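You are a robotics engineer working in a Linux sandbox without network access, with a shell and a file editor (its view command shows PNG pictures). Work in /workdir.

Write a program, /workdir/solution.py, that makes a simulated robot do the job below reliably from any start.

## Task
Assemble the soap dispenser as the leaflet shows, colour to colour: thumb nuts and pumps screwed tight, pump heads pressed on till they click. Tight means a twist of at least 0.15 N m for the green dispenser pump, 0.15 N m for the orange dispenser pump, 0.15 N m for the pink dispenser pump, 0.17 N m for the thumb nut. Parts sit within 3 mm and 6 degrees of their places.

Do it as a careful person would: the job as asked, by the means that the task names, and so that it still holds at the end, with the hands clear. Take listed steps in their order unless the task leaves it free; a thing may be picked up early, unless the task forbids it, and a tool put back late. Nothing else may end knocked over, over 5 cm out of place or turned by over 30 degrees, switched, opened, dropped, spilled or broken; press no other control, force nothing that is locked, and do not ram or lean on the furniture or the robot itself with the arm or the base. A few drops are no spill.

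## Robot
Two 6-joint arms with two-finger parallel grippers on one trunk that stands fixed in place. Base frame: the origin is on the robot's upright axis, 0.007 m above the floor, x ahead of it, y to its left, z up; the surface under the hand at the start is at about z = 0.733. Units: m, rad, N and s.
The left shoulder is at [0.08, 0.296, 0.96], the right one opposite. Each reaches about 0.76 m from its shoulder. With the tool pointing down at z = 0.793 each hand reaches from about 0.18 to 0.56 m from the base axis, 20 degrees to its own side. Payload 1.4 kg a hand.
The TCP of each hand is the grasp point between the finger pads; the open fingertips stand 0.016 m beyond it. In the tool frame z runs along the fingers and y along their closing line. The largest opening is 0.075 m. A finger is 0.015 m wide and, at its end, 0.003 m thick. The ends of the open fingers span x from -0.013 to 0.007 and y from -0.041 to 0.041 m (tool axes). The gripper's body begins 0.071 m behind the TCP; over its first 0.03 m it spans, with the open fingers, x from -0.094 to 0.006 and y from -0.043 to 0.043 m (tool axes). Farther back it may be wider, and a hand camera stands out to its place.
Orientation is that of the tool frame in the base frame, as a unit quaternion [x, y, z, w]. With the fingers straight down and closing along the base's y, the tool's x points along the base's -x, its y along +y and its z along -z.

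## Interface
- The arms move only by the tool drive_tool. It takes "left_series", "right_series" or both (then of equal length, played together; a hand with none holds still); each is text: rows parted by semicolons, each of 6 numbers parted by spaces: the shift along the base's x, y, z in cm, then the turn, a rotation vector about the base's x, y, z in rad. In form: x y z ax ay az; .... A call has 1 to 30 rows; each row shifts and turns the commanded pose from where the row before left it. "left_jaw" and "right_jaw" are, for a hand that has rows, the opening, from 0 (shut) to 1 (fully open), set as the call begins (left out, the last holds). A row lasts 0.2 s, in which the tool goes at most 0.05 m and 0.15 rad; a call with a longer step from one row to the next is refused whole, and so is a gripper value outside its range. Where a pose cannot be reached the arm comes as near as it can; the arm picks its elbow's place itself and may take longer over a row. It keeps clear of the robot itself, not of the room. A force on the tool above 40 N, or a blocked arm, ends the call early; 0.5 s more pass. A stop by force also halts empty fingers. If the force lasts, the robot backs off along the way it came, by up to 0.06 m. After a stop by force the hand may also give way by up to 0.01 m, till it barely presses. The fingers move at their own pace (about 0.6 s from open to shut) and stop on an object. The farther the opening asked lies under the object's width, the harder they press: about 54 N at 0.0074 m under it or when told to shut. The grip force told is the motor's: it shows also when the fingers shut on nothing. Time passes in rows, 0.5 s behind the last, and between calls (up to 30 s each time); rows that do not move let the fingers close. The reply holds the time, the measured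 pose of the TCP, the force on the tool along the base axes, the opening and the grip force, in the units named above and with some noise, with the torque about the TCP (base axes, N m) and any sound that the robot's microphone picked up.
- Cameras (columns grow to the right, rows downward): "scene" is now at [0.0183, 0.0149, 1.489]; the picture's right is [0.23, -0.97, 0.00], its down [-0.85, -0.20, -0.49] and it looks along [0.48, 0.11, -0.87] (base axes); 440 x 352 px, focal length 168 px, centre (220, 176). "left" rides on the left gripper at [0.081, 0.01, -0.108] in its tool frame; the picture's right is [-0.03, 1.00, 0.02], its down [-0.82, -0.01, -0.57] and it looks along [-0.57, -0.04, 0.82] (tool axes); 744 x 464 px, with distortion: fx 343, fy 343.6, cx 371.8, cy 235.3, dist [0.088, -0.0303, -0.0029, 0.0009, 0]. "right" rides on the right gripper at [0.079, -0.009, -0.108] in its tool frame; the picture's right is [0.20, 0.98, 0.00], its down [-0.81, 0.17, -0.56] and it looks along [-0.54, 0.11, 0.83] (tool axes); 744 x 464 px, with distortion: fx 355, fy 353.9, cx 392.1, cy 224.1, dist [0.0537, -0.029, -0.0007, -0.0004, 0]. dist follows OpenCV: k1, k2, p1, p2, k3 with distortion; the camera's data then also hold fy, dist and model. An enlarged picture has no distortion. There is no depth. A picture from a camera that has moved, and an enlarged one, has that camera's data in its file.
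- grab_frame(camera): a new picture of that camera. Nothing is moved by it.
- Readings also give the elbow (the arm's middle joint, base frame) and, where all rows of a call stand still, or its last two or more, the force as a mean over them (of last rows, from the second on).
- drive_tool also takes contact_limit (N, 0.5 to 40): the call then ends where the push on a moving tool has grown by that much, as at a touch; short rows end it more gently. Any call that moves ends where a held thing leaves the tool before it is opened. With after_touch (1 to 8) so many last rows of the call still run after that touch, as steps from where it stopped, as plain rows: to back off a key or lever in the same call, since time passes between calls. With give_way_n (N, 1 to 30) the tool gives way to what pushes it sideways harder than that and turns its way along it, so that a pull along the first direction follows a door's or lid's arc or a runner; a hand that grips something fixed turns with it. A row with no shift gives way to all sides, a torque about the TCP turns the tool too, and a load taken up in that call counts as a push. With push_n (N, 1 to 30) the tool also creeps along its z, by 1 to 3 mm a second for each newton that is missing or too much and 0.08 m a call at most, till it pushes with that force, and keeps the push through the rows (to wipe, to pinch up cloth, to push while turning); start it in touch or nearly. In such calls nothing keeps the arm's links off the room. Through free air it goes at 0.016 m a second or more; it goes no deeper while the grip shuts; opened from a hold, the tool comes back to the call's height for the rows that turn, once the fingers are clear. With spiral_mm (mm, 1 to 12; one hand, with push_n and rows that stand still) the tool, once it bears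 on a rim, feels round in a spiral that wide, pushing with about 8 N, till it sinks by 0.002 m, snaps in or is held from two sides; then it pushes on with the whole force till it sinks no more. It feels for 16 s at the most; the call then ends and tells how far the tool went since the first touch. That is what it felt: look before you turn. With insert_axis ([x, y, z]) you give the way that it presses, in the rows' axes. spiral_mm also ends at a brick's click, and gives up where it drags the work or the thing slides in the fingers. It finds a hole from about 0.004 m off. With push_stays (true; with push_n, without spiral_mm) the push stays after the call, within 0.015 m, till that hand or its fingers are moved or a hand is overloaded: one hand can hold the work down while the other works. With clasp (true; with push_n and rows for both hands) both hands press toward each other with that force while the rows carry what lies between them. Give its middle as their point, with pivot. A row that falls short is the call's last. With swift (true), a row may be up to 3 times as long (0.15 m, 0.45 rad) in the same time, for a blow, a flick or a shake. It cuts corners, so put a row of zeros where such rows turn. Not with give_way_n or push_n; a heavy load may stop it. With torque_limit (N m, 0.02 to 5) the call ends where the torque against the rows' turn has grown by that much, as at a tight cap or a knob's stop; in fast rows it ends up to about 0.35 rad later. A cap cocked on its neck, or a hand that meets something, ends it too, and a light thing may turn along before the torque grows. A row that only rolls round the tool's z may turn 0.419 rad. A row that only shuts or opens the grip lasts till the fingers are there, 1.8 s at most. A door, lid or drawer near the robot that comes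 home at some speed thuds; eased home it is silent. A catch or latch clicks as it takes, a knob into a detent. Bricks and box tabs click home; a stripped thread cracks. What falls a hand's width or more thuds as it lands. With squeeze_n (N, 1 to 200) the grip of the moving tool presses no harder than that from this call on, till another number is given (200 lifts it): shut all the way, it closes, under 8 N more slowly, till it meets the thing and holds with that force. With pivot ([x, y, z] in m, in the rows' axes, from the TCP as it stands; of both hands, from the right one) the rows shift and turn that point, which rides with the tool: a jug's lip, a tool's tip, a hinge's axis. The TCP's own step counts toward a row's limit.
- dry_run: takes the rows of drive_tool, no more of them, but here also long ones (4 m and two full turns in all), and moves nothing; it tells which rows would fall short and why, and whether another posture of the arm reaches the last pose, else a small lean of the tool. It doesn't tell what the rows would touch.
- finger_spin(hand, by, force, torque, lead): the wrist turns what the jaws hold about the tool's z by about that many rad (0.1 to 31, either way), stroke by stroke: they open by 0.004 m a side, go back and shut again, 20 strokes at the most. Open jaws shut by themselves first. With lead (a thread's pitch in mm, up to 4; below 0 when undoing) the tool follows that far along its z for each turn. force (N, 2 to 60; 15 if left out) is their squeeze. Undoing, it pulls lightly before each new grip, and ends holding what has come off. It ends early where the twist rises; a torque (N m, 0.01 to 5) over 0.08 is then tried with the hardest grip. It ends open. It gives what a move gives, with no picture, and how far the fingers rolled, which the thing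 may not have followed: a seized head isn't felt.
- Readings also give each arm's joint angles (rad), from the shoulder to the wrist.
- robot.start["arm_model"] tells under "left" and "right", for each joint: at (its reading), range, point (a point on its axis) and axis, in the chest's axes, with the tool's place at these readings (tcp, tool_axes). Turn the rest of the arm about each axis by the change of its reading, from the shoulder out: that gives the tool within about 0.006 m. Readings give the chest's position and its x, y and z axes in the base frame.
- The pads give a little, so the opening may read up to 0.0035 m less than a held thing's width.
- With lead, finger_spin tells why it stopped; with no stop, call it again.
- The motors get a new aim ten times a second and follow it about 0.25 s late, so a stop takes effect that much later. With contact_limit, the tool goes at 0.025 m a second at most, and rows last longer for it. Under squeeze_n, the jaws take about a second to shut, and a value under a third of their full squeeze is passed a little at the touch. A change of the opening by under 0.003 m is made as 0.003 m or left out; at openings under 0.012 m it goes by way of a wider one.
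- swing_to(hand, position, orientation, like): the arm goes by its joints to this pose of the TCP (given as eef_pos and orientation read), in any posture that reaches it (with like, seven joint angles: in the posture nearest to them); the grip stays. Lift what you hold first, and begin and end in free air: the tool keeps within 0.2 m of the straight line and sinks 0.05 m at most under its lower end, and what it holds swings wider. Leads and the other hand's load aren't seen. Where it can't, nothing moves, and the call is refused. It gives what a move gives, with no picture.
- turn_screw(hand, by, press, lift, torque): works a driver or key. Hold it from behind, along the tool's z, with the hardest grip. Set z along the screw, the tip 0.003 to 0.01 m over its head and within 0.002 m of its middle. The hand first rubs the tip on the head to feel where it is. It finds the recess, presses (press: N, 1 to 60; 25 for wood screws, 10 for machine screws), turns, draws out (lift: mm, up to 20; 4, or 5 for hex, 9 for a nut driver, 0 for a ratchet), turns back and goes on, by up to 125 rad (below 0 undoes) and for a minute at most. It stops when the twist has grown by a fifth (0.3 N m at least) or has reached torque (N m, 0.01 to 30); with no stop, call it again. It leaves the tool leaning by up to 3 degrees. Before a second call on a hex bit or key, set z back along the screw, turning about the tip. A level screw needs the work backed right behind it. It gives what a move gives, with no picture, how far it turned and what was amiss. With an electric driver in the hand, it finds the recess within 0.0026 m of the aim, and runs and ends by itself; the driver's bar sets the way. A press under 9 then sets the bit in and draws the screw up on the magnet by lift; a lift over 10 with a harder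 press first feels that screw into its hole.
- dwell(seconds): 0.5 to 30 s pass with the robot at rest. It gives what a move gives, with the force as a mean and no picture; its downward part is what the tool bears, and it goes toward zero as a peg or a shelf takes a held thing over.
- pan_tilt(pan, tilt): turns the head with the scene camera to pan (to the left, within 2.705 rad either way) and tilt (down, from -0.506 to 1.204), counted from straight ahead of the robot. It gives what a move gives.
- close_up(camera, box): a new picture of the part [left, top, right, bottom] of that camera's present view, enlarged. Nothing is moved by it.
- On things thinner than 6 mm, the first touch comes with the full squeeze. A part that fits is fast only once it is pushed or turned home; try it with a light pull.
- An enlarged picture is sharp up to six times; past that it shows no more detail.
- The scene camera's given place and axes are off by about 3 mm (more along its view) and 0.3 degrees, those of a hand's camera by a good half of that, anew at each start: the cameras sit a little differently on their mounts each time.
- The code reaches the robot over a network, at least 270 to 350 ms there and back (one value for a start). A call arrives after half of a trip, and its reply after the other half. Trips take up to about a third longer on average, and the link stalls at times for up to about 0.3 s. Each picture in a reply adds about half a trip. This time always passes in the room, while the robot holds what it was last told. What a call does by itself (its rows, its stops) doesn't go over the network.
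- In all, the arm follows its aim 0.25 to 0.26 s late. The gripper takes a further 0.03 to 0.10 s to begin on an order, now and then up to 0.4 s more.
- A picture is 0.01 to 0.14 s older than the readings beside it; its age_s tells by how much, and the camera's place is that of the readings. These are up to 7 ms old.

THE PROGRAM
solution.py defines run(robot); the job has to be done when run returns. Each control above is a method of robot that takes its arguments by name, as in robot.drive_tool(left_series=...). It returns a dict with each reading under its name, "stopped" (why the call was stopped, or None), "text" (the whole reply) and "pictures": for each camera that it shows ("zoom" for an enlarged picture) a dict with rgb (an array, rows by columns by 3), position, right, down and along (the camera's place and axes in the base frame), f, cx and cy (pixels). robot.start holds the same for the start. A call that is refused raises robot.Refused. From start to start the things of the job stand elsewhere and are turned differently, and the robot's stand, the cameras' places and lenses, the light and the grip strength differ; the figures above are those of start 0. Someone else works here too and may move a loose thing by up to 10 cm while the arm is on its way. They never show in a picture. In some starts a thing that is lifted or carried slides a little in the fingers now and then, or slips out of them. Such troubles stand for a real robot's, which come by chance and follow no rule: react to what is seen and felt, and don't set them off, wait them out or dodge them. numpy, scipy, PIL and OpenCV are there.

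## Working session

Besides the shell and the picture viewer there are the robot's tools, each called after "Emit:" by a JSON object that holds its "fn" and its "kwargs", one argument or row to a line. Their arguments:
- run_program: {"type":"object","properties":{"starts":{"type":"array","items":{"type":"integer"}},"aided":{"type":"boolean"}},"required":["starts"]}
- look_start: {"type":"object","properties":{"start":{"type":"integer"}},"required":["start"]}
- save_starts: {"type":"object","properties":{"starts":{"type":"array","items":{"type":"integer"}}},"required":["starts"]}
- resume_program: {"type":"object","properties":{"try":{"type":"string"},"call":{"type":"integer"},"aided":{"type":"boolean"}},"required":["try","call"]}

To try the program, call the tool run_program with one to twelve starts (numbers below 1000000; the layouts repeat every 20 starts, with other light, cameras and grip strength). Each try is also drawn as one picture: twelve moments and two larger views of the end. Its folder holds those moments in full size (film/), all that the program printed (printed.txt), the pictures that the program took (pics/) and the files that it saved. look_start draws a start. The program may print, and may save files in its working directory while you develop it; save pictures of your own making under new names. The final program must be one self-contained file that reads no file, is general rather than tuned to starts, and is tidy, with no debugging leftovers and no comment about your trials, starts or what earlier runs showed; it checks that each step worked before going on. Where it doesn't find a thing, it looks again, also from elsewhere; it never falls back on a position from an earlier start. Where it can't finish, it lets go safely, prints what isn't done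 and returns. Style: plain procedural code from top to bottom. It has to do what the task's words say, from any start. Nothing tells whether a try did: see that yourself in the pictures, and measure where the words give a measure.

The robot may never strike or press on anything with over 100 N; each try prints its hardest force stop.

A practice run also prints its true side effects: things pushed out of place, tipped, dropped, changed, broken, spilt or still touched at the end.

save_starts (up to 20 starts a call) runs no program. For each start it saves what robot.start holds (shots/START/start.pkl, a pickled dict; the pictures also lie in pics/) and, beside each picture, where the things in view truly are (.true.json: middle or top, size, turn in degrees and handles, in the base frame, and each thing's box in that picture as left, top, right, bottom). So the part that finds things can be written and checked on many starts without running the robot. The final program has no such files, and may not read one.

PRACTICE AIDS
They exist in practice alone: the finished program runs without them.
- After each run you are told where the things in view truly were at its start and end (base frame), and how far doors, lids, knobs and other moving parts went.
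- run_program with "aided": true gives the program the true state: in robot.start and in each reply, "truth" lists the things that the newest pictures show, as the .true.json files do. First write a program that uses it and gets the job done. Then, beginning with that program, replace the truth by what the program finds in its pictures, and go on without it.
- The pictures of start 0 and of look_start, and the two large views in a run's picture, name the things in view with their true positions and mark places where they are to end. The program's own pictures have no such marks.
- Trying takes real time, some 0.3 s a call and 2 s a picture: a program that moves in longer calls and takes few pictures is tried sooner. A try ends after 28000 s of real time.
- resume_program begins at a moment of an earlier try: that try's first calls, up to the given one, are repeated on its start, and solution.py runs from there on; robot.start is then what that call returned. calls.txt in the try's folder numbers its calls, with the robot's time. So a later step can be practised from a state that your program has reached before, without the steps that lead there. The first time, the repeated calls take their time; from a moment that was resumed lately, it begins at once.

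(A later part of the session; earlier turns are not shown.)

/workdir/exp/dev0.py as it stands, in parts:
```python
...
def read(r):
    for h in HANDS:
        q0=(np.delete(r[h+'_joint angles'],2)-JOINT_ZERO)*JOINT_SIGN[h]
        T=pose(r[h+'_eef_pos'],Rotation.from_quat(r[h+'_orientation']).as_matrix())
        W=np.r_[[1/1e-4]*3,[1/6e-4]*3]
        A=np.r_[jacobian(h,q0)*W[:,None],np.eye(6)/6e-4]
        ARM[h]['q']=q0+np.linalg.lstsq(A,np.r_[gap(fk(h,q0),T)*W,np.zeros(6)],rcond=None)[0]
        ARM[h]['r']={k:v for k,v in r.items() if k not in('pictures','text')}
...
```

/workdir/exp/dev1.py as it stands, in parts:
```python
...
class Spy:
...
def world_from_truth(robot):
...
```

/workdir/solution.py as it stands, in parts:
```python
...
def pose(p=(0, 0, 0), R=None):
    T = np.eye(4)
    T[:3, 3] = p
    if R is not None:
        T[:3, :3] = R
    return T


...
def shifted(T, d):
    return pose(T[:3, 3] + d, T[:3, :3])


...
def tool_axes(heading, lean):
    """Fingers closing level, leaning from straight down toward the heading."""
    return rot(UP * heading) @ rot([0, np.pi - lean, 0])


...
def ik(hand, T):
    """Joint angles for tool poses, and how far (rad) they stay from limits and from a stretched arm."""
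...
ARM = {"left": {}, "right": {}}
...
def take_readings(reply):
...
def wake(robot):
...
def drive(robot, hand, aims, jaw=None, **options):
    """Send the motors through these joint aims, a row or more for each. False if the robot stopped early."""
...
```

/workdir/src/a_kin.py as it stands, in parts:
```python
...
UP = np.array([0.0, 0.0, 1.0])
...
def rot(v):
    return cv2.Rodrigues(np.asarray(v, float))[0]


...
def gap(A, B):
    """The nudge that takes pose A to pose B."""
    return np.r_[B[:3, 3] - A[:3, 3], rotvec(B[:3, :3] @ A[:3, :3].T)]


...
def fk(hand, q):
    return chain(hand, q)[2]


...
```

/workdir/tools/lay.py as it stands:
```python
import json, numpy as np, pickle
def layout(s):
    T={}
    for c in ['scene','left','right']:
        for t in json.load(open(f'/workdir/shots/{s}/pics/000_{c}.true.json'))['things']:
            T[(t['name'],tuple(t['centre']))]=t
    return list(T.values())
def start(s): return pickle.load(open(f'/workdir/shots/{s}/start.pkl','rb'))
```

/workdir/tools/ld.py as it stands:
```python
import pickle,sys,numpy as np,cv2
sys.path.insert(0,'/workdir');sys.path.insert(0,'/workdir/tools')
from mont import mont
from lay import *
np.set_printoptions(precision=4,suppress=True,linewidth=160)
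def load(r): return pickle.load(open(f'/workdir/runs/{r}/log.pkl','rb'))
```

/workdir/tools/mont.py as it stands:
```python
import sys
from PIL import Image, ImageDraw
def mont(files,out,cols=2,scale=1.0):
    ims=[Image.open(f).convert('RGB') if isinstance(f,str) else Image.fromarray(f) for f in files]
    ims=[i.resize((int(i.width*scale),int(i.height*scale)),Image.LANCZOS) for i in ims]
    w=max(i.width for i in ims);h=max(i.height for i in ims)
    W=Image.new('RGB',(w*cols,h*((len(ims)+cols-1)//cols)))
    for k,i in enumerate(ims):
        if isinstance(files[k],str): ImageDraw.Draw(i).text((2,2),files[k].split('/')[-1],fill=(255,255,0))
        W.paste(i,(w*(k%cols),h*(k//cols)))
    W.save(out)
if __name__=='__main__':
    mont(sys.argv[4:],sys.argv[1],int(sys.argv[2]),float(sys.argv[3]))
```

View /workdir/runs/008_start0/film.png

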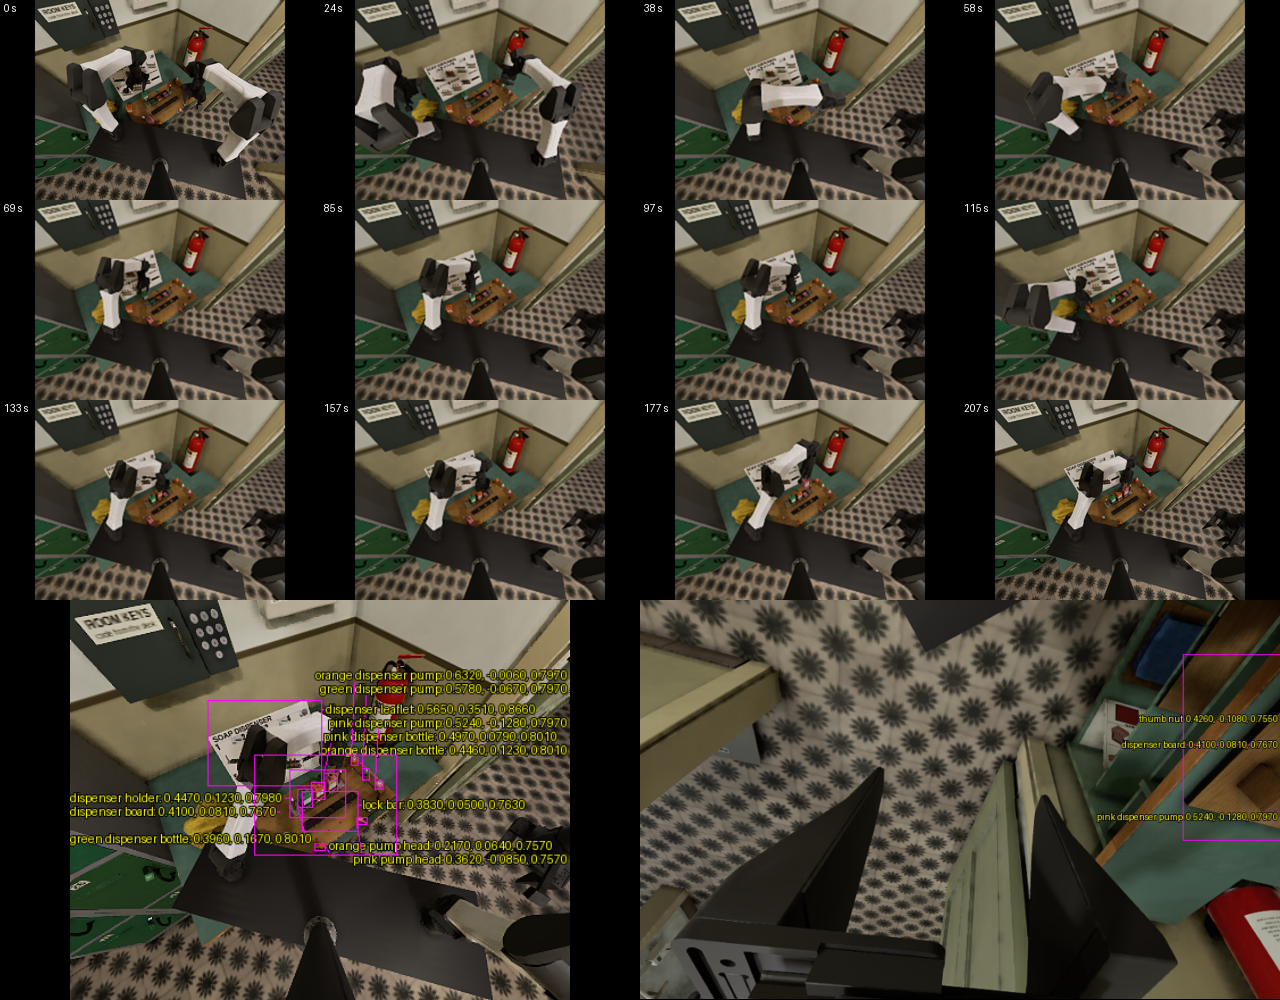

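```bash
cd /workdir && cat > /tmp/l.py <<'E'
import pickle,numpy as np
np.set_printoptions(precision=1,suppress=True,linewidth=200)
L=pickle.load(open('runs/008_start0/log.pkl','rb'))
pq=pa=None
for h,a,q,w,c in L:
    if h!='left': continue
    if pq is not None and (120<c<152 or 176<c<196): print('%5.0f'%c,'da',np.clip((a-pa)*1e3,-99,99),'dq',np.clip((q-pq)*1e3,-99,99),'lag',(a-q)*1e3)
    pq,pa=q,a
E
python3 /tmp/l.py
```

```text
  121 da [-10.5 -38.1 -99.   99.    1.5   0. ] dq [ -3.5 -35.1 -99.   99.   -0.1  -0.7] lag [ -2.4 -12.6 -16.   10.3  -5.3   2.3]
  126 da [-99.  99. -99.  99. -99.  99.] dq [-99.  99. -99.  99. -99.  99.] lag [-4.3  6.1 -6.3  6.3 -7.7  7.8]
  127 da [ -0.4 -20.2  99.  -99.    0.1  -1. ] dq [ -3.7  -5.7  99.  -99.    0.2   0.5] lag [-1.  -8.4 14.1 -9.1 -7.9  6.3]
  129 da [  0.   26.5  25.8 -31.3  -7.4   5.4] dq [ -3.3   8.7  22.9 -26.3  -2.1   4.7] lag [  2.3   9.5  17.  -14.1 -13.2   7. ]
  130 da [ 8.8  4.4  2.9 -5.  -5.5  0. ] dq [  5.3   8.7  10.7  -9.4 -11.7  -0.6] lag [ 5.7  5.2  9.2 -9.7 -7.   7.6]
  131 da [  2.8 -18.5 -27.   12.6  18.4   0. ] dq [ -1.5  -1.8 -13.7   9.    6.7   0.4] lag [ 10.  -11.5  -4.1  -6.2   4.7   7.2]
  132 da [ 2.8 -3.5 18.1 -6.3  2.9  0. ] dq [ 2.5  0.1  3.5 -4.3  1.8  2.3] lag [ 10.2 -15.1  10.5  -8.1   5.9   4.9]
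  133 da [ 1.7 -3.5  2.4  0.   1.1 -3.6] dq [ 1.9 -0.6  4.1 -0.9  0.3 -0.5] lag [ 10.1 -18.    8.8  -7.3   6.7   1.8]
  134 da [  0.   -3.  -14.5   0.    0.9  -1.4] dq [ 2.4 -5.1 -0.9 -9.6 -1.1  0.5] lag [  7.7 -15.9  -4.7   2.3   8.6  -0.1]
  135 da [-12.1  22.6  -0.7   1.6   0.9  -1.4] dq [-6.7  2.  -1.2  5.6  6.5 -4.2] lag [ 2.3  4.8 -4.3 -1.6  3.   2.7]
  136 da [ -0.4   1.2  11.3   5.3 -16.5   3.1] dq [ 0.  -0.1  0.8 -0.2 -6.8  1.7] lag [ 1.9  6.1  6.2  3.9 -6.7  4.2]
  138 da [10.8  1.7 -8.5  5.2 -2.5  0. ] dq [ 5.   0.4 -0.8  4.8 -2.5  2.3] lag [ 7.6  7.4 -1.5  4.2 -6.7  1.9]
  139 da [ 0.6  1.4  0.   0.   0.  -0.2] dq [-0.2  0.4  0.  -0.3 -0.  -0.1] lag [ 8.3  8.4 -1.6  4.5 -6.6  1.8]
  140 da [ 0.6  1.   0.   0.   0.  -1.6] dq [ 1.4 -0.3  0.5 -0.9 -0.  -1.9] lag [ 7.5  9.8 -2.1  5.4 -6.6  2. ]
  141 da [-9.5  1.   0.   1.   0.   0. ] dq [-5.8  1.4 -0.8  5.7 -1.4 -0.4] lag [ 3.8  9.5 -1.3  0.6 -5.2  2.4]
  142 da [ 7.6  0.   6.2 -3.3 11.2  0. ] dq [ 5.9  1.5  0.4  0.4 -0.2  3. ] lag [ 5.5  8.   4.6 -3.1  6.2 -0.6]
  143 da [ -6.3 -22.2   0.   -4.4   1.7  -2.3] dq [-4.7 -1.4  0.2 -1.2  2.8 -3. ] lag [  3.9 -12.8   4.4  -6.3   5.1   0.1]
  144 da [-0.6 -1.1  0.  -4.   1.7  0. ] dq [ 0.3  0.5  0.4 -1.5 -0.9  0.1] lag [  3.  -14.4   4.   -8.8   7.7   0. ]
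  145 da [-0.6 -1.1  0.  -2.5  1.7  0. ] dq [ 1.1 -2.5  3.6 -7.5  1.8  0.2] lag [  1.3 -13.    0.4  -3.8   7.6  -0.2]
  147 da [  0.4  31.7  24.2 -30.9   0.3   0.6] dq [ -0.4   7.   19.1 -26.2   2.8  -0.2] lag [ 2.  11.7  5.4 -8.5  5.   0.6]
  149 da [  0.2   9.9  24.2 -34.2 -15.3   0. ] dq [  0.6  11.   16.2 -26.6  -1.5  -0.4] lag [  1.7  10.6  13.5 -16.   -8.7   1. ]
  151 da [ -0.4   6.6  13.6 -20.2  -0.3   0. ] dq [  0.3   5.6  15.4 -20.2   0.1   0.2] lag [  1.1  11.5  11.7 -16.   -9.    0.8]
  177 da [ 99.  99. -99.  99.  99. -99.] dq [ 99.  99. -99.  99.  99. -99.] lag [  5.   14.  -10.8  -0.5   5.6 -12.1]
  178 da [-16.7 -99.   99.  -99.    0.   -0.4] dq [ -5.9 -82.1  99.  -99.   -1.2  -9.8] lag [ -5.7 -15.9   0.6  -8.4   6.8  -2.7]
  180 da [ -3.4  -2.5  24.9 -32.    6.7  -3.9] dq [ -3.5  -2.2  15.8 -24.3   3.7  -0.1] lag [ -5.6 -16.2   9.7 -16.1   9.8  -6.5]
  181 da [ 0.  -0.3  9.1 -7.7  4.2 -3.7] dq [ -1.4   1.1  13.8 -13.4   5.7  -5. ] lag [ -4.1 -17.6   4.9 -10.3   8.3  -5.3]
  182 da [ 16.2  -0.3 -11.5  15.5 -16.3   8. ] dq [ 6.1 -1.1 -0.2  0.5 -5.8  3.3] lag [  6.  -16.9  -6.4   4.7  -2.2  -0.5]
  183 da [ 0.  -0.3 -4.5  5.8  0.   0. ] dq [ 0.9  0.1 -0.2  3.1 -0.8  0.3] lag [  5.  -17.3 -10.7   7.4  -1.4  -0.8]
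  184 da [-13.7  -0.3  -4.3   2.9  12.1  -4.5] dq [ -5.1   1.7 -19.8  18.7   1.7  -1.9] lag [ -3.6 -19.3   4.9  -8.4   9.   -3.4]
  186 da [ -0.4  -1.   14.1 -17.    1.6   0. ] dq [ -1.5  -1.7   6.2 -12.    3.7  -0.3] lag [ -2.5 -18.6  12.7 -13.4   6.9  -3.1]
  186 da [12.3 -0.4  9.3 -4.5  0.   0. ] dq [ 6.4 -1.7 14.4 -5.7  1.3 -0. ] lag [  3.4 -17.3   7.6 -12.2   5.6  -3.1]
  188 da [-10.4  24.8  -8.    7.2  -9.9   0. ] dq [-6.1  3.1  1.1 -2.2 -1.1 -0.1] lag [-0.8  4.5 -1.4 -2.8 -3.2 -3. ]
  189 da [  9.6 -25.9  11.  -10.   -1.8  -1.6] dq [ 5.1 -1.5 -5.   4.1 -2.6 -1.6] lag [  3.7 -19.9  14.6 -17.   -2.5  -3. ]
  191 da [  0.9   0.7  33.6 -38.6  -1.3   0. ] dq [ -0.2  -0.2  13.6 -20.8   1.3   0.1] lag [  4.7 -19.   34.6 -34.8  -5.1  -3.1]
  193 da [ -0.3  32.3  28.1 -34.7   0.2   0. ] dq [  0.5   2.2  49.2 -50.5  -2.5  -0.9] lag [  4.   11.1  13.5 -19.   -2.5  -2.3]
  195 da [  0.2   4.7  15.6 -20.3   0.    0. ] dq [ -0.    3.9  17.4 -20.5   1.   -0. ] lag [  4.2  11.9  11.8 -18.9  -3.5  -2.2]
```

```bash
cd /workdir && cat > exp/e4.py <<'E'

def run(robot):
    robot=Spy(robot);world_from_truth(robot);wake(robot)
    h='left';A=ARM[h];OUT=[]
    def go(tag,aims):
        drive(robot,h,aims);OUT.append((tag,A['aim'].copy(),A['q'].copy(),A['wrench'].copy()))
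    T=pose([.5,.2,.98],tool_axes(-.5,.4));q0=ik(h,T)[0];go('start',[q0]*3)
    E=np.eye(6)
    for j in (0,1,3,4):
        for i in range(12): go('j%d'%j,[A['aim']+E[j]*.002])
        for i in range(20): go('j%d'%j,[A['aim']-E[j]*.002])
    rng=np.random.default_rng(0);F=np.array([.007,.013,.012,.014,.011,.008])
    for n,hi,lo,rep in ((12,2.2,.8,1),(12,3,1,1),(8,1.6,.6,2)):
        for i in range(7):
            g=q0+rng.normal(size=6)*.006
            go('dither %d %.1f %d'%(n,hi,rep),[g+F*a*(-1)**k for k,a in enumerate(np.linspace(hi,lo,n)) for r in range(rep)]+[g])
    s=np.array([1,1,1,-1,1,1])
    for n in (2,5):
        for i in range(7):
            g=q0+rng.normal(size=6)*.003
            go('approach %d'%n,[g-s*F*1.8]*2+[g+s*F*a for a in np.linspace(.2,1,n)])
    pickle.dump(OUT,open('out.pkl','wb'))
E
cat src/*.py exp/dev1.py exp/e4.py > solution.py
```

```text
(no output)
```

Emit:
{"fn": "run_program", "kwargs": {
  "starts": [0],
  "aided": true
}}

```text
start 0: the program ran to its end; ended at 268 s after 164 calls; force stops 0; side effects: none; picture: runs/009_start0/film.png
truly, at the start (base frame, m): green dispenser bottle middle [0.414, 0.239, 0.797], turned -46.0 degrees; orange dispenser bottle middle [0.27, 0.321, 0.797], turned 109.0 degrees; pink dispenser bottle middle [0.209, 0.133, 0.797], turned 55.0 degrees; lock bar middle [0.383, 0.05, 0.763], turned 139.0 degrees; green dispenser pump middle [0.578, -0.067, 0.797], turned 50.0 degrees; green pump head middle [0.52, 0.16, 0.757], turned 173.0 degrees; orange dispenser pump middle [0.632, -0.006, 0.797], turned -49.0 degrees; orange pump head middle [0.217, 0.064, 0.757], turned -154.0 degrees; pink dispenser pump middle [0.524, -0.128, 0.797], turned 37.0 degrees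; pink pump head middle [0.362, -0.085, 0.757], turned -27.0 degrees; thumb nut middle [0.236, 0.203, 0.755], turned -117.0 degrees; thumb nut middle [0.426, -0.108, 0.755], turned -128.0 degrees; dispenser holder middle [0.447, 0.123, 0.798], turned -41.0 degrees; dispenser leaflet middle [0.565, 0.351, 0.866], turned -44.0 degrees; dispenser board middle [0.41, 0.081, 0.767], turned -41.0 degrees; yellow t-shirt middle [0.229, 0.533, 0.761], its own corners (two of the hem, then the upper outer ends) [[0.174, 0.497, 0.735], [0.258, 0.461, 0.735], [0.299, 0.466, 0.734], [0.138, 0.554, 0.734]], the middle of its top edge [0.311, 0.594, 0.735], 20% lying open
truly, at the end (base frame, m): green dispenser bottle middle [0.414, 0.239, 0.797], turned -46.0 degrees; orange dispenser bottle middle [0.27, 0.321, 0.797], turned 109.0 degrees; pink dispenser bottle middle [0.209, 0.133, 0.797], turned 55.0 degrees; lock bar middle [0.383, 0.05, 0.763], turned 139.0 degrees; green dispenser pump middle [0.578, -0.067, 0.797], turned 50.0 degrees; green pump head middle [0.52, 0.16, 0.757], turned 173.0 degrees; orange dispenser pump middle [0.632, -0.006, 0.797], turned -49.0 degrees; orange pump head middle [0.217, 0.064, 0.757], turned -154.0 degrees; pink dispenser pump middle [0.524, -0.128, 0.797], turned 37.0 degrees; pink pump head middle [0.362, -0.085, 0.757], turned -27.0 degrees; thumb nut middle [0.236, 0.203, 0.755], turned -117.0 degrees; thumb nut middle [0.426, -0.108, 0.755], turned -128.0 degrees; dispenser leaflet middle [0.565, 0.351, 0.866], turned -44.0 degrees; dispenser holder middle [0.447, 0.123, 0.798], turned -41.0 degrees; dispenser board middle [0.41, 0.081, 0.767], turned -41.0 degrees
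```

```bash
cd /workdir && cat > /tmp/l.py <<'E'
import pickle,numpy as np
np.set_printoptions(precision=1,suppress=True,linewidth=200)
L=pickle.load(open('runs/009_start0/out.pkl','rb'))
a0=L[0][1]
import cv2
A=np.array([l[1]-a0 for l in L[:129]])*1e3;Q=np.array([l[2]-a0 for l in L[:129]])*1e3
im=np.full((6*170,1300,3),255,np.uint8)
for j in range(6):
    for v in range(-20,30,10): cv2.line(im,(0,j*170+95-v*3),(1300,j*170+95-v*3),(220,220,220))
    for X,c in((A,(0,0,255)),(Q,(255,0,0))):
        p=np.c_[np.arange(129)*10,j*170+95-X[:,j]*3].astype(np.int32);cv2.polylines(im,[p],False,c,1,cv2.LINE_AA)
        for x in p: cv2.circle(im,tuple(x.tolist()),2,c,-1)
cv2.imwrite('/tmp/a.png',im)
for t,a,q,w in L[129:]: print(t,(a-q)*1e3)
E
python3 /tmp/l.py
```

```text
dither 12 2.2 1 [ 0.4 -2.6  1.6 -3.4  0.9 -0.2]
dither 12 2.2 1 [ -1.7   0.6 -10.2   7.6   2.2   1.2]
dither 12 2.2 1 [ 1.9 -0.2 -4.6 -0.8  2.1  3.3]
dither 12 2.2 1 [ 1.6  4.2 -9.7  1.4  0.4  5.1]
dither 12 2.2 1 [-0.2 -2.   2.3 -7.5  2.1  0.2]
dither 12 2.2 1 [-2.9 -4.5  2.2  0.6  2.9 -1.8]
dither 12 2.2 1 [ 1.4 -2.6 -3.6  5.4  1.4 -1.9]
dither 12 3.0 1 [-2.5  1.7 -2.2  2.7  0.1 -1.7]
dither 12 3.0 1 [-1.4 -1.4  4.8 -0.5  1.1  1.7]
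dither 12 3.0 1 [ 2.9  3.2  1.   1.4 -0.2 -0.1]
dither 12 3.0 1 [ 0.2 -5.   6.3 -3.4 -0.9 -0.4]
dither 12 3.0 1 [ 0.6 -1.  -5.7  3.2  1.8  3.1]
dither 12 3.0 1 [ 2.  -0.2 -4.9  0.9 -2.1  2.2]
dither 12 3.0 1 [ 0.8  0.9 -4.8  4.6  3.8  1.8]
dither 8 1.6 2 [ 1.6 -7.9  4.4 -2.7  3.   2.2]
dither 8 1.6 2 [ 3.8 -6.4 11.3 -4.9 -3.9  5.3]
dither 8 1.6 2 [ 1.1 -1.6  4.  -5.3 -2.4  4.1]
dither 8 1.6 2 [ 1.8 -3.  -7.8  7.5 -1.5  4.4]
dither 8 1.6 2 [ 7.7 -5.8 -1.7  2.3 -2.5  6.2]
dither 8 1.6 2 [ 2.4 -3.1  4.5  1.1 -0.1  5. ]
dither 8 1.6 2 [ 4.1 -1.9 -6.1  2.  -4.2  3.5]
approach 2 [ 9.6 14.  12.9 -8.7  6.   8.1]
approach 2 [ 8.9 15.  11.8 -8.1  9.7  5.7]
approach 2 [  4.9  10.   16.  -12.8  11.7   3.9]
approach 2 [7.1 6.1 1.9 1.4 7.4 9.1]
approach 2 [ 6.1  9.9  2.2 -0.8 11.4  6.7]
approach 2 [ 5.5 14.4 -1.   1.6  7.9  4. ]
approach 2 [ 5.6 13.8 11.4 -5.4  8.3 10. ]
approach 5 [ 8.8  6.7  6.2 -3.7  6.4  5.5]
approach 5 [ 6.   8.5  8.5 -5.8  8.9  3.6]
approach 5 [ 7.7 15.4 -3.7  3.7  7.5  7.6]
approach 5 [ 6.8 17.5 -0.1 -0.4  8.1  6. ]
approach 5 [ 6.2 11.5  7.3 -9.3  9.1  5.4]
approach 5 [ 6.2 16.7 -4.8 -0.5  8.3  4. ]
approach 5 [ 7.6  9.8  5.  -2.4  4.5  6.4]
```

View /tmp/a.png

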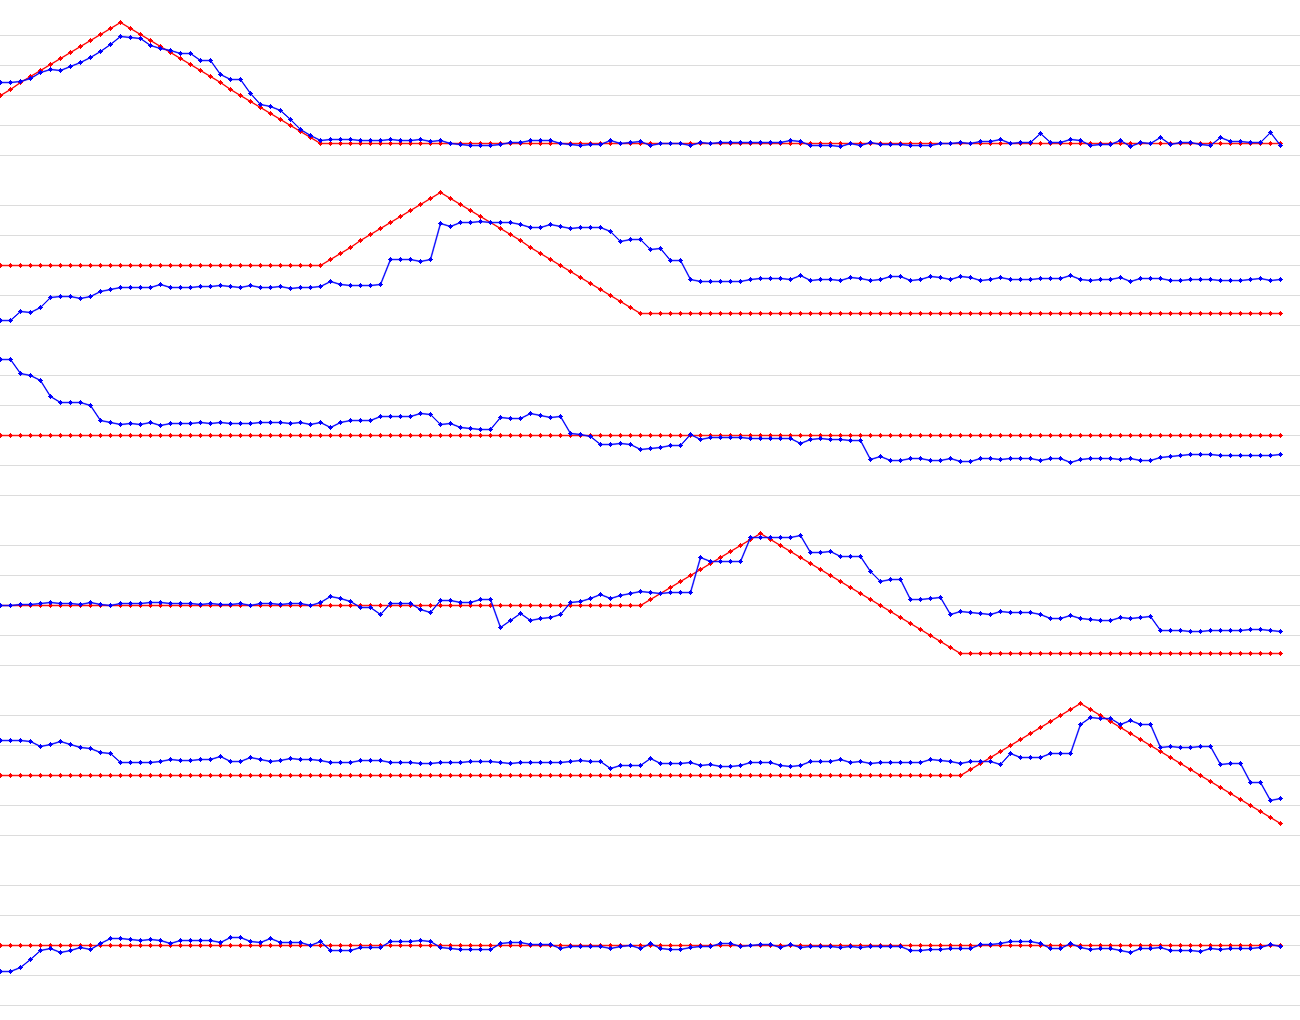

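```bash
cd /workdir && cat > /tmp/l.py <<'E'
import pickle,numpy as np
exec(open('src/a_kin.py').read())
np.set_printoptions(precision=1,suppress=True,linewidth=200)
L=pickle.load(open('runs/009_start0/out.pkl','rb'))
a0=L[0][1];print(a0*57.3,ik('left',fk('left',a0))[1]);T0=fk('left',a0);R=rot(UP*a0[0])
def c(q,T0=T0): d=gap(T0,fk('left',q));return np.r_[R.T@d[:3]*3,R.T@d[3:]]*1e3
A=np.array([c(l[1]) for l in L[:129]]);Q=np.array([c(l[2]) for l in L[:129]])
im=np.full((6*170,1300,3),255,np.uint8)
for j in range(6):
    for v in range(-20,30,10): cv2.line(im,(0,j*170+95-v*3),(1300,j*170+95-v*3),(220,220,220))
    for X,col in((A,(0,0,255)),(Q,(255,0,0))):
        p=np.c_[np.arange(129)*10,j*170+95-X[:,j]*3].astype(np.int32);cv2.polylines(im,[p],False,col,1,cv2.LINE_AA)
        for x in p: cv2.circle(im,tuple(x.tolist()),2,col,-1)
cv2.imwrite('/tmp/a.png',im)
for t,a,q,w in L[129:]: print(t,c(q,fk('left',a))/[3,3,3,1,1,1])
E
python3 /tmp/l.py; head -60 runs/009_start0/calls.txt | awk '{printf "%s ",$2}'; tail -36 runs/009_start0/calls.txt | awk '{printf "%s ",$2}'
```

```text
[-11.9  29.4 -22.2  60.8  -6.4  15.5] 0.47526146817883985
dither 12 2.2 1 [-0.4 -0.3 -0.8 -0.8  4.5 -1. ]
dither 12 2.2 1 [-0.4  0.3 -2.4 -2.5  2.1  2. ]
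dither 12 2.2 1 [-1.2 -1.3 -1.5 -3.1  5.9  0.3]
dither 12 2.2 1 [-1.9 -1.  -1.  -2.2  4.7  3. ]
dither 12 2.2 1 [-1.3 -0.3 -0.6 -2.1  7.2 -0.5]
dither 12 2.2 1 [ 0.7  0.9 -1.2 -2.   1.5  0.2]
dither 12 2.2 1 [ 0.6 -0.8 -1.9 -0.7  0.7 -3.7]
dither 12 3.0 1 [ 0.2  1.2  0.2  0.6 -2.4  0.9]
dither 12 3.0 1 [ 0.9  0.4  0.8 -1.6 -2.7  2.6]
dither 12 3.0 1 [ 0.5 -1.3  1.7  0.2 -5.6 -2.9]
dither 12 3.0 1 [ 0.6  0.1 -0.4  1.   2.1 -0.2]
dither 12 3.0 1 [-0.5 -0.7 -2.  -2.9  3.8  1.5]
dither 12 3.0 1 [-0.9 -0.7 -1.5  1.1  4.5  0.8]
dither 12 3.0 1 [ 0.  -1.1 -0.8 -4.2 -0.4 -0.5]
dither 8 1.6 2 [ 0.4 -1.3 -2.2 -3.5  6.4 -0.6]
dither 8 1.6 2 [ 1.2 -1.3  0.4  1.6  0.5  2.5]
dither 8 1.6 2 [-0.4 -0.3  0.2  0.6  3.3  3.6]
dither 8 1.6 2 [ 0.1 -0.7 -3.3 -0.3  3.8  2.9]
dither 8 1.6 2 [ 0.1 -3.3 -2.9  0.1  6.  -1. ]
dither 8 1.6 2 [ 1.2 -1.3  0.1 -1.8 -1.9  2.2]
dither 8 1.6 2 [-0.9 -1.3 -2.6  2.6  6.4  0.7]
approach 2 [  0.2  -5.7   9.6  -8.6 -17.3  -4.4]
approach 2 [  0.3  -5.9   9.7 -11.1 -18.2  -7.2]
approach 2 [  0.1  -4.3   8.6 -12.3 -12.8  -5.5]
approach 2 [  0.5  -4.8   3.3 -10.2  -8.4  -1.4]
approach 2 [  0.   -4.9   5.  -13.  -10.6  -4.1]
approach 2 [ -0.1  -4.    6.1  -8.8 -14.6  -4.9]
approach 2 [  0.8  -4.4   9.2 -11.4 -18.9   0.6]
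approach 5 [ 0.3 -5.3  4.6 -7.9 -8.7 -6.1]
approach 5 [  0.2  -4.4   6.   -9.5 -11.   -6. ]
approach 5 [ -0.3  -5.1   5.7  -9.7 -14.6  -3.5]
approach 5 [ -0.5  -4.7   7.5  -9.7 -16.3  -4.3]
approach 5 [ -0.9  -4.5   6.8 -10.4  -9.   -4.5]
approach 5 [ -1.5  -4.4   5.8  -9.1 -10.9  -5.6]
approach 5 [  0.2  -4.5   5.6  -6.5 -11.8  -3.5]
2.1 3.1 4.2 5.2 6.3 7.3 8.3 9.4 10.4 11.4 12.5 13.5 14.6 15.6 16.7 17.7 18.7 19.8 20.8 21.9 22.9 23.9 24.9 26.0 27.1 28.1 29.2 30.3 31.3 32.4 33.4 34.5 35.5 36.6 37.6 38.7 39.7 40.8 41.9 43.0 44.1 45.1 46.2 47.3 48.3 49.3 50.4 51.4 52.5 53.5 54.8 55.9 57.0 58.0 59.0 60.2 61.3 62.4 63.4 64.4 136.4 141.3 146.0 150.7 155.5 160.2 164.8 169.4 175.1 180.8 186.2 191.8 197.7 203.3 209.0 213.5 217.9 222.5 227.0 231.4 235.9 240.6 242.2 243.8 245.6 247.3 248.9 250.7 252.3 254.6 256.9 259.1 261.3 263.5 265.7 268.0 
```

View /tmp/a.png

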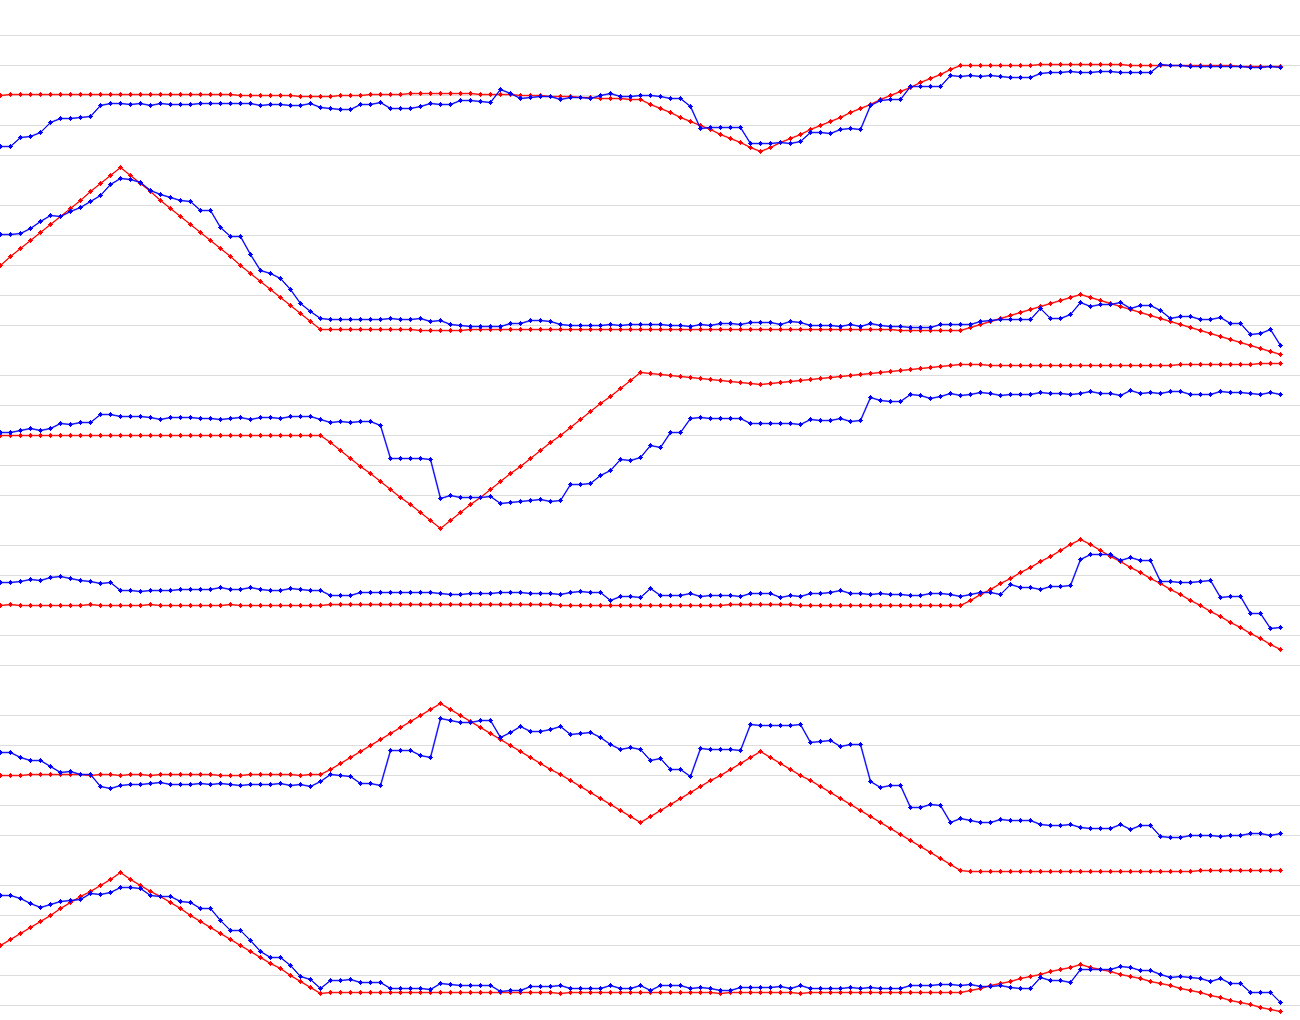

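```bash
cd /workdir && cat > exp/e4.py <<'E'

def run(robot):
    robot=Spy(robot);world_from_truth(robot);wake(robot)
    h='left';A=ARM[h];OUT=[]
    def log(tag): OUT.append((tag,A['aim'].copy(),A['q'].copy(),A['wrench'].copy()))
    def go(tag,aims,**k): drive(robot,h,aims,**k);log(tag)
    T=pose([.5,.2,.98],tool_axes(-.5,.4));q0=ik(h,T)[0];go('start',[q0]*3)
    E=np.eye(6)
    for i in range(6): take_readings(robot.dwell(seconds=1));log('dwell')
    for i in range(6): go('zero',[A['aim']])
    for i in range(6): go('tiny',[A['aim']+1e-4*E[0]])
    F=np.array([.007,.013,.012,.014,.011,.008]);s=np.array([1,1,1,-1,1,1])
    for i in range(6): go('same',[q0-s*F*1.8]*2+[q0+s*F*a for a in np.linspace(.2,1,2)])
    for i in range(6): go('samebig',[q0-s*F*5]*2+[q0+s*F*a for a in np.linspace(-2,1,3)])
    for i in range(6): go('samehuge',[q0-s*F*5]*2+[q0+s*F*1])
    for i in range(6): go('samehold',[q0-s*F*5]*2+[q0+s*F*1]*4)
    for i in range(16): go('z',[ik(h,shifted(fk(h,A['aim']),-UP*.0005))[0]])
    for i in range(10): go('z3',[ik(h,shifted(fk(h,A['aim']),-UP*.001*k))[0] for k in (1,2,3)])
    for i in range(10): go('zc',[ik(h,shifted(fk(h,A['aim']),-UP*.001))[0]],contact_limit=20)
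    for i in range(8):
        q=A['aim']+np.array([0,0,0,1,1,0])*.004;T=fk(h,q)
        try: r=robot.swing_to(hand=h,position=T[:3,3].tolist(),orientation=Rotation.from_matrix(T[:3,:3]).as_quat().tolist());take_readings(r);A['aim']=q;log('swing')
        except robot.Refused as e: print(e);break
    pickle.dump(OUT,open('out.pkl','wb'))
E
cat src/*.py exp/dev1.py exp/e4.py > solution.py
```

```text
(no output)
```

Emit:
{"fn": "run_program", "kwargs": {
  "starts": [0],
  "aided": true
}}

```text
start 0: the program ran to its end; ended at 124 s after 87 calls; force stops 0; side effects: none; picture: runs/010_start0/film.png
truly, at the start (base frame, m): green dispenser bottle middle [0.414, 0.239, 0.797], turned -46.0 degrees; orange dispenser bottle middle [0.27, 0.321, 0.797], turned 109.0 degrees; pink dispenser bottle middle [0.209, 0.133, 0.797], turned 55.0 degrees; lock bar middle [0.383, 0.05, 0.763], turned 139.0 degrees; green dispenser pump middle [0.578, -0.067, 0.797], turned 50.0 degrees; green pump head middle [0.52, 0.16, 0.757], turned 173.0 degrees; orange dispenser pump middle [0.632, -0.006, 0.797], turned -49.0 degrees; orange pump head middle [0.217, 0.064, 0.757], turned -154.0 degrees; pink dispenser pump middle [0.524, -0.128, 0.797], turned 37.0 degrees; pink pump head middle [0.362, -0.085, 0.757], turned -27.0 degrees; thumb nut middle [0.236, 0.203, 0.755], turned -117.0 degrees; thumb nut middle [0.426, -0.108, 0.755], turned -128.0 degrees; dispenser holder middle [0.447, 0.123, 0.798], turned -41.0 degrees; dispenser leaflet middle [0.565, 0.351, 0.866], turned -44.0 degrees; dispenser board middle [0.41, 0.081, 0.767], turned -41.0 degrees; yellow t-shirt middle [0.229, 0.533, 0.761], its own corners (two of the hem, then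 the upper outer ends) [[0.174, 0.497, 0.735], [0.258, 0.461, 0.735], [0.299, 0.466, 0.734], [0.138, 0.554, 0.734]], the middle of its top edge [0.311, 0.594, 0.735], 20% lying open
truly, at the end (base frame, m): green dispenser bottle middle [0.414, 0.239, 0.797], turned -46.0 degrees; orange dispenser bottle middle [0.27, 0.321, 0.797], turned 109.0 degrees; pink dispenser bottle middle [0.209, 0.133, 0.797], turned 55.0 degrees; lock bar middle [0.383, 0.05, 0.763], turned 139.0 degrees; green dispenser pump middle [0.578, -0.067, 0.797], turned 50.0 degrees; green pump head middle [0.52, 0.16, 0.757], turned 173.0 degrees; orange dispenser pump middle [0.632, -0.006, 0.797], turned -49.0 degrees; orange pump head middle [0.217, 0.064, 0.757], turned -154.0 degrees; pink dispenser pump middle [0.524, -0.128, 0.797], turned 37.0 degrees; pink pump head middle [0.362, -0.085, 0.757], turned -27.0 degrees; thumb nut middle [0.236, 0.203, 0.755], turned -117.0 degrees; thumb nut middle [0.426, -0.108, 0.755], turned -128.0 degrees; dispenser leaflet middle [0.565, 0.351, 0.866], turned -44.0 degrees; dispenser holder middle [0.447, 0.123, 0.798], turned -41.0 degrees; dispenser board middle [0.41, 0.081, 0.767], turned -41.0 degrees
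```

```bash
cd /workdir && cat > /tmp/l.py <<'E'
import pickle,numpy as np
exec(open('src/a_kin.py').read())
L=pickle.load(open('runs/010_start0/out.pkl','rb'))
a0=L[0][1];R=rot(UP*a0[0])
def c(q,T0): d=gap(T0,fk('left',q));return np.r_[R.T@d[:3],R.T@d[3:]]*1e3
for t,a,q,w in L: print(t,*np.round((a-q)*1e3).astype(int),'|',*np.round(c(q,fk('left',a))[:3],1))
E
python3 /tmp/l.py
```

```text
start -4 14 -20 -1 -7 4 | -4.7 2.8 -0.2
dwell -4 14 -20 -1 -7 3 | -4.8 2.9 -0.2
dwell -4 14 -20 -1 -7 3 | -4.8 2.9 -0.2
dwell -4 14 -20 -1 -7 3 | -4.8 2.9 -0.2
dwell -4 14 -20 -1 -7 3 | -4.8 2.9 -0.2
dwell -4 14 -20 -1 -7 3 | -4.8 2.9 -0.2
dwell -4 14 -20 -1 -7 3 | -4.8 2.9 -0.2
zero -4 14 -20 -1 -7 3 | -4.8 2.9 -0.2
zero -4 14 -20 -1 -7 3 | -4.7 2.9 -0.2
zero -4 14 -20 -1 -7 3 | -4.7 2.9 -0.2
zero -4 14 -20 -1 -7 3 | -4.7 2.9 -0.2
zero -4 14 -20 -1 -7 3 | -4.7 2.9 -0.2
zero -4 14 -20 -1 -7 3 | -4.7 2.9 -0.2
tiny -4 14 -20 -1 -6 3 | -4.8 2.9 -0.2
tiny -4 14 -16 -2 -6 3 | -4.3 2.6 1.0
tiny -4 14 -16 -2 -6 3 | -4.3 2.5 1.0
tiny -4 10 -11 -2 -6 3 | -3.1 2.6 0.7
tiny -4 11 -12 -2 -6 3 | -3.2 2.6 0.9
tiny -4 11 -12 -2 -6 3 | -3.2 2.5 0.9
same 7 18 3 -1 5 6 | 0.1 -4.2 8.8
same 6 16 12 -8 8 0 | 0.3 -4.0 10.1
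same 9 13 5 -4 11 9 | -0.3 -6.1 7.2
same 9 13 -1 0 8 6 | -0.4 -5.6 5.6
same 7 14 -5 2 8 2 | -1.0 -4.8 4.4
same 5 13 3 3 11 5 | 1.0 -4.4 6.7
samebig 3 10 6 -4 15 4 | 0.1 -4.2 6.0
samebig 4 8 9 -7 13 2 | 0.1 -4.2 5.8
samebig 7 8 8 -9 6 5 | -0.8 -4.6 5.4
samebig 4 3 20 -12 12 2 | 1.3 -3.6 6.6
samebig 3 14 -1 -1 15 2 | -0.7 -4.2 5.9
samebig 7 18 -12 5 10 9 | -1.9 -5.4 4.5
samehuge 7 22 -9 2 9 4 | -1.8 -4.9 7.1
samehuge 8 22 -9 3 6 3 | -1.8 -4.6 7.0
samehuge 8 16 3 -5 7 9 | -1.0 -5.1 7.6
samehuge 5 8 5 0 10 3 | 0.9 -3.9 4.9
samehuge 3 11 1 -2 13 1 | -0.4 -3.4 4.9
samehuge 3 16 2 -2 10 5 | -0.6 -3.3 7.2
samehold 9 15 -1 0 8 4 | -0.5 -5.7 6.3
samehold 7 22 -13 9 5 7 | -1.3 -4.6 6.1
samehold 8 21 -21 12 7 9 | -2.2 -4.9 3.4
samehold 4 16 -2 -2 8 6 | -1.2 -3.5 6.1
samehold 1 18 -8 3 4 2 | -1.2 -1.4 5.5
samehold 3 11 6 -3 6 5 | 0.3 -2.4 6.4
z 2 10 3 -2 6 5 | -0.1 -2.2 5.3
z 2 10 5 -4 6 5 | -0.1 -2.2 5.8
z 4 11 3 -3 5 6 | -0.4 -3.1 5.4
z 3 10 5 -6 6 4 | -0.4 -2.5 5.8
z 4 10 6 -6 6 5 | -0.4 -2.8 5.9
z 4 10 5 -6 6 5 | -0.7 -2.8 5.5
z 3 9 7 -6 6 4 | -0.1 -2.7 5.9
z 3 9 9 -8 6 4 | -0.1 -2.7 6.4
z 3 9 4 -5 6 5 | -0.5 -2.7 5.1
z 3 9 7 -7 6 5 | -0.5 -2.7 5.6
z 3 9 8 -8 7 4 | -0.1 -2.5 6.1
z 3 10 3 -5 6 5 | -0.8 -2.6 4.7
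z 3 9 5 -7 6 5 | -0.8 -2.6 5.2
z 3 9 6 -6 6 4 | -0.2 -2.5 5.3
z 4 9 4 -5 6 5 | -0.5 -2.8 5.0
z 4 9 -1 -1 6 5 | -0.7 -2.8 3.4
z3 3 8 0 -1 6 4 | -0.3 -2.6 3.4
z3 6 7 5 -4 6 5 | 0.1 -4.2 4.6
z3 3 8 -2 1 6 4 | -0.2 -2.3 2.9
z3 3 8 2 -3 6 4 | -0.4 -2.7 3.9
z3 3 7 5 -4 6 4 | 0.3 -2.5 4.4
z3 3 9 0 -1 6 4 | -0.3 -2.8 3.8
z3 3 9 5 -5 6 4 | 0.1 -2.4 5.0
z3 3 8 10 -5 6 4 | 1.3 -2.7 6.4
z3 4 10 8 -5 6 5 | 0.9 -2.9 6.4
z3 3 10 4 -4 7 4 | 0.2 -2.8 5.6
zc 3 10 3 -3 6 4 | 0.4 -2.7 5.5
zc 3 11 5 -3 6 4 | 0.8 -2.7 6.1
zc 3 12 1 -1 6 4 | 0.1 -2.8 5.4
zc 3 11 5 -4 6 4 | 0.5 -2.6 6.3
zc 3 12 0 -2 7 4 | -0.1 -2.8 5.3
zc 3 12 3 -4 6 4 | 0.2 -2.7 6.2
zc 3 12 6 -5 6 4 | 0.6 -2.7 6.8
zc 3 13 9 -8 6 4 | 0.7 -2.7 7.8
zc 3 13 10 -9 6 4 | 0.8 -2.7 8.1
zc 3 13 3 -4 6 4 | 0.3 -2.7 6.4
swing 3 13 3 0 8 4 | 1.2 -3.0 6.6
swing 3 12 1 4 9 2 | 1.7 -3.1 6.0
swing 2 11 2 2 10 2 | 1.2 -2.5 5.2
swing 3 11 2 7 8 2 | 2.3 -2.9 5.4
swing 2 10 2 8 12 3 | 2.6 -3.0 5.3
swing 3 10 2 3 7 2 | 1.7 -2.7 5.0
swing 3 10 2 8 11 2 | 2.8 -3.2 5.2
swing 3 8 2 4 5 2 | 1.8 -2.1 4.1
```

```bash
cd /workdir
ls runs/007_start2/pics | head -80 | tr '\n' ' '; python3 - <<'E'
import sys;sys.path.insert(0,'tools')
from ld import *
for r in ('007_start2','007_start18'):
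    LOG,PICS,st=load(r);print([(i,p['what']) for i,p in enumerate(PICS)])
E
```

```text
000_left.json 000_left.png 000_right.json 000_right.png 000_scene.json 000_scene.png 003_scene.json 003_scene.png 004_zoom.json 004_zoom.png 005_zoom.json 005_zoom.png 006_zoom.json 006_zoom.png 007_zoom.json 007_zoom.png 008_zoom.json 008_zoom.png 009_zoom.json 009_zoom.png 010_zoom.json 010_zoom.png 011_zoom.json 011_zoom.png 015_zoom.json 015_zoom.png 016_zoom.json 016_zoom.png 017_zoom.json 017_zoom.png 018_zoom.json 018_zoom.png 019_zoom.json 019_zoom.png 020_zoom.json 020_zoom.png 021_zoom.json 021_zoom.png 025_zoom.json 025_zoom.png 026_zoom.json 026_zoom.png 027_zoom.json 027_zoom.png 028_zoom.json 028_zoom.png 029_zoom.json 029_zoom.png 030_zoom.json 030_zoom.png 031_zoom.json 031_zoom.png 032_zoom.json 032_zoom.png 036_zoom.json 036_zoom.png 037_zoom.json 037_zoom.png 038_zoom.json 038_zoom.png 039_zoom.json 039_zoom.png 040_zoom.json 040_zoom.png 041_zoom.json 041_zoom.png 045_zoom.json 045_zoom.png 046_zoom.json 046_zoom.png 047_zoom.json 047_zoom.png 048_zoom.json 048_zoom.png 049_zoom.json 049_zoom.png 050_zoom.json 050_zoom.png 051_zoom.json 051_zoom.png Traceback (most recent call last):
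  File "<stdin>", line 4, in <module>
KeyError: 'what'
```

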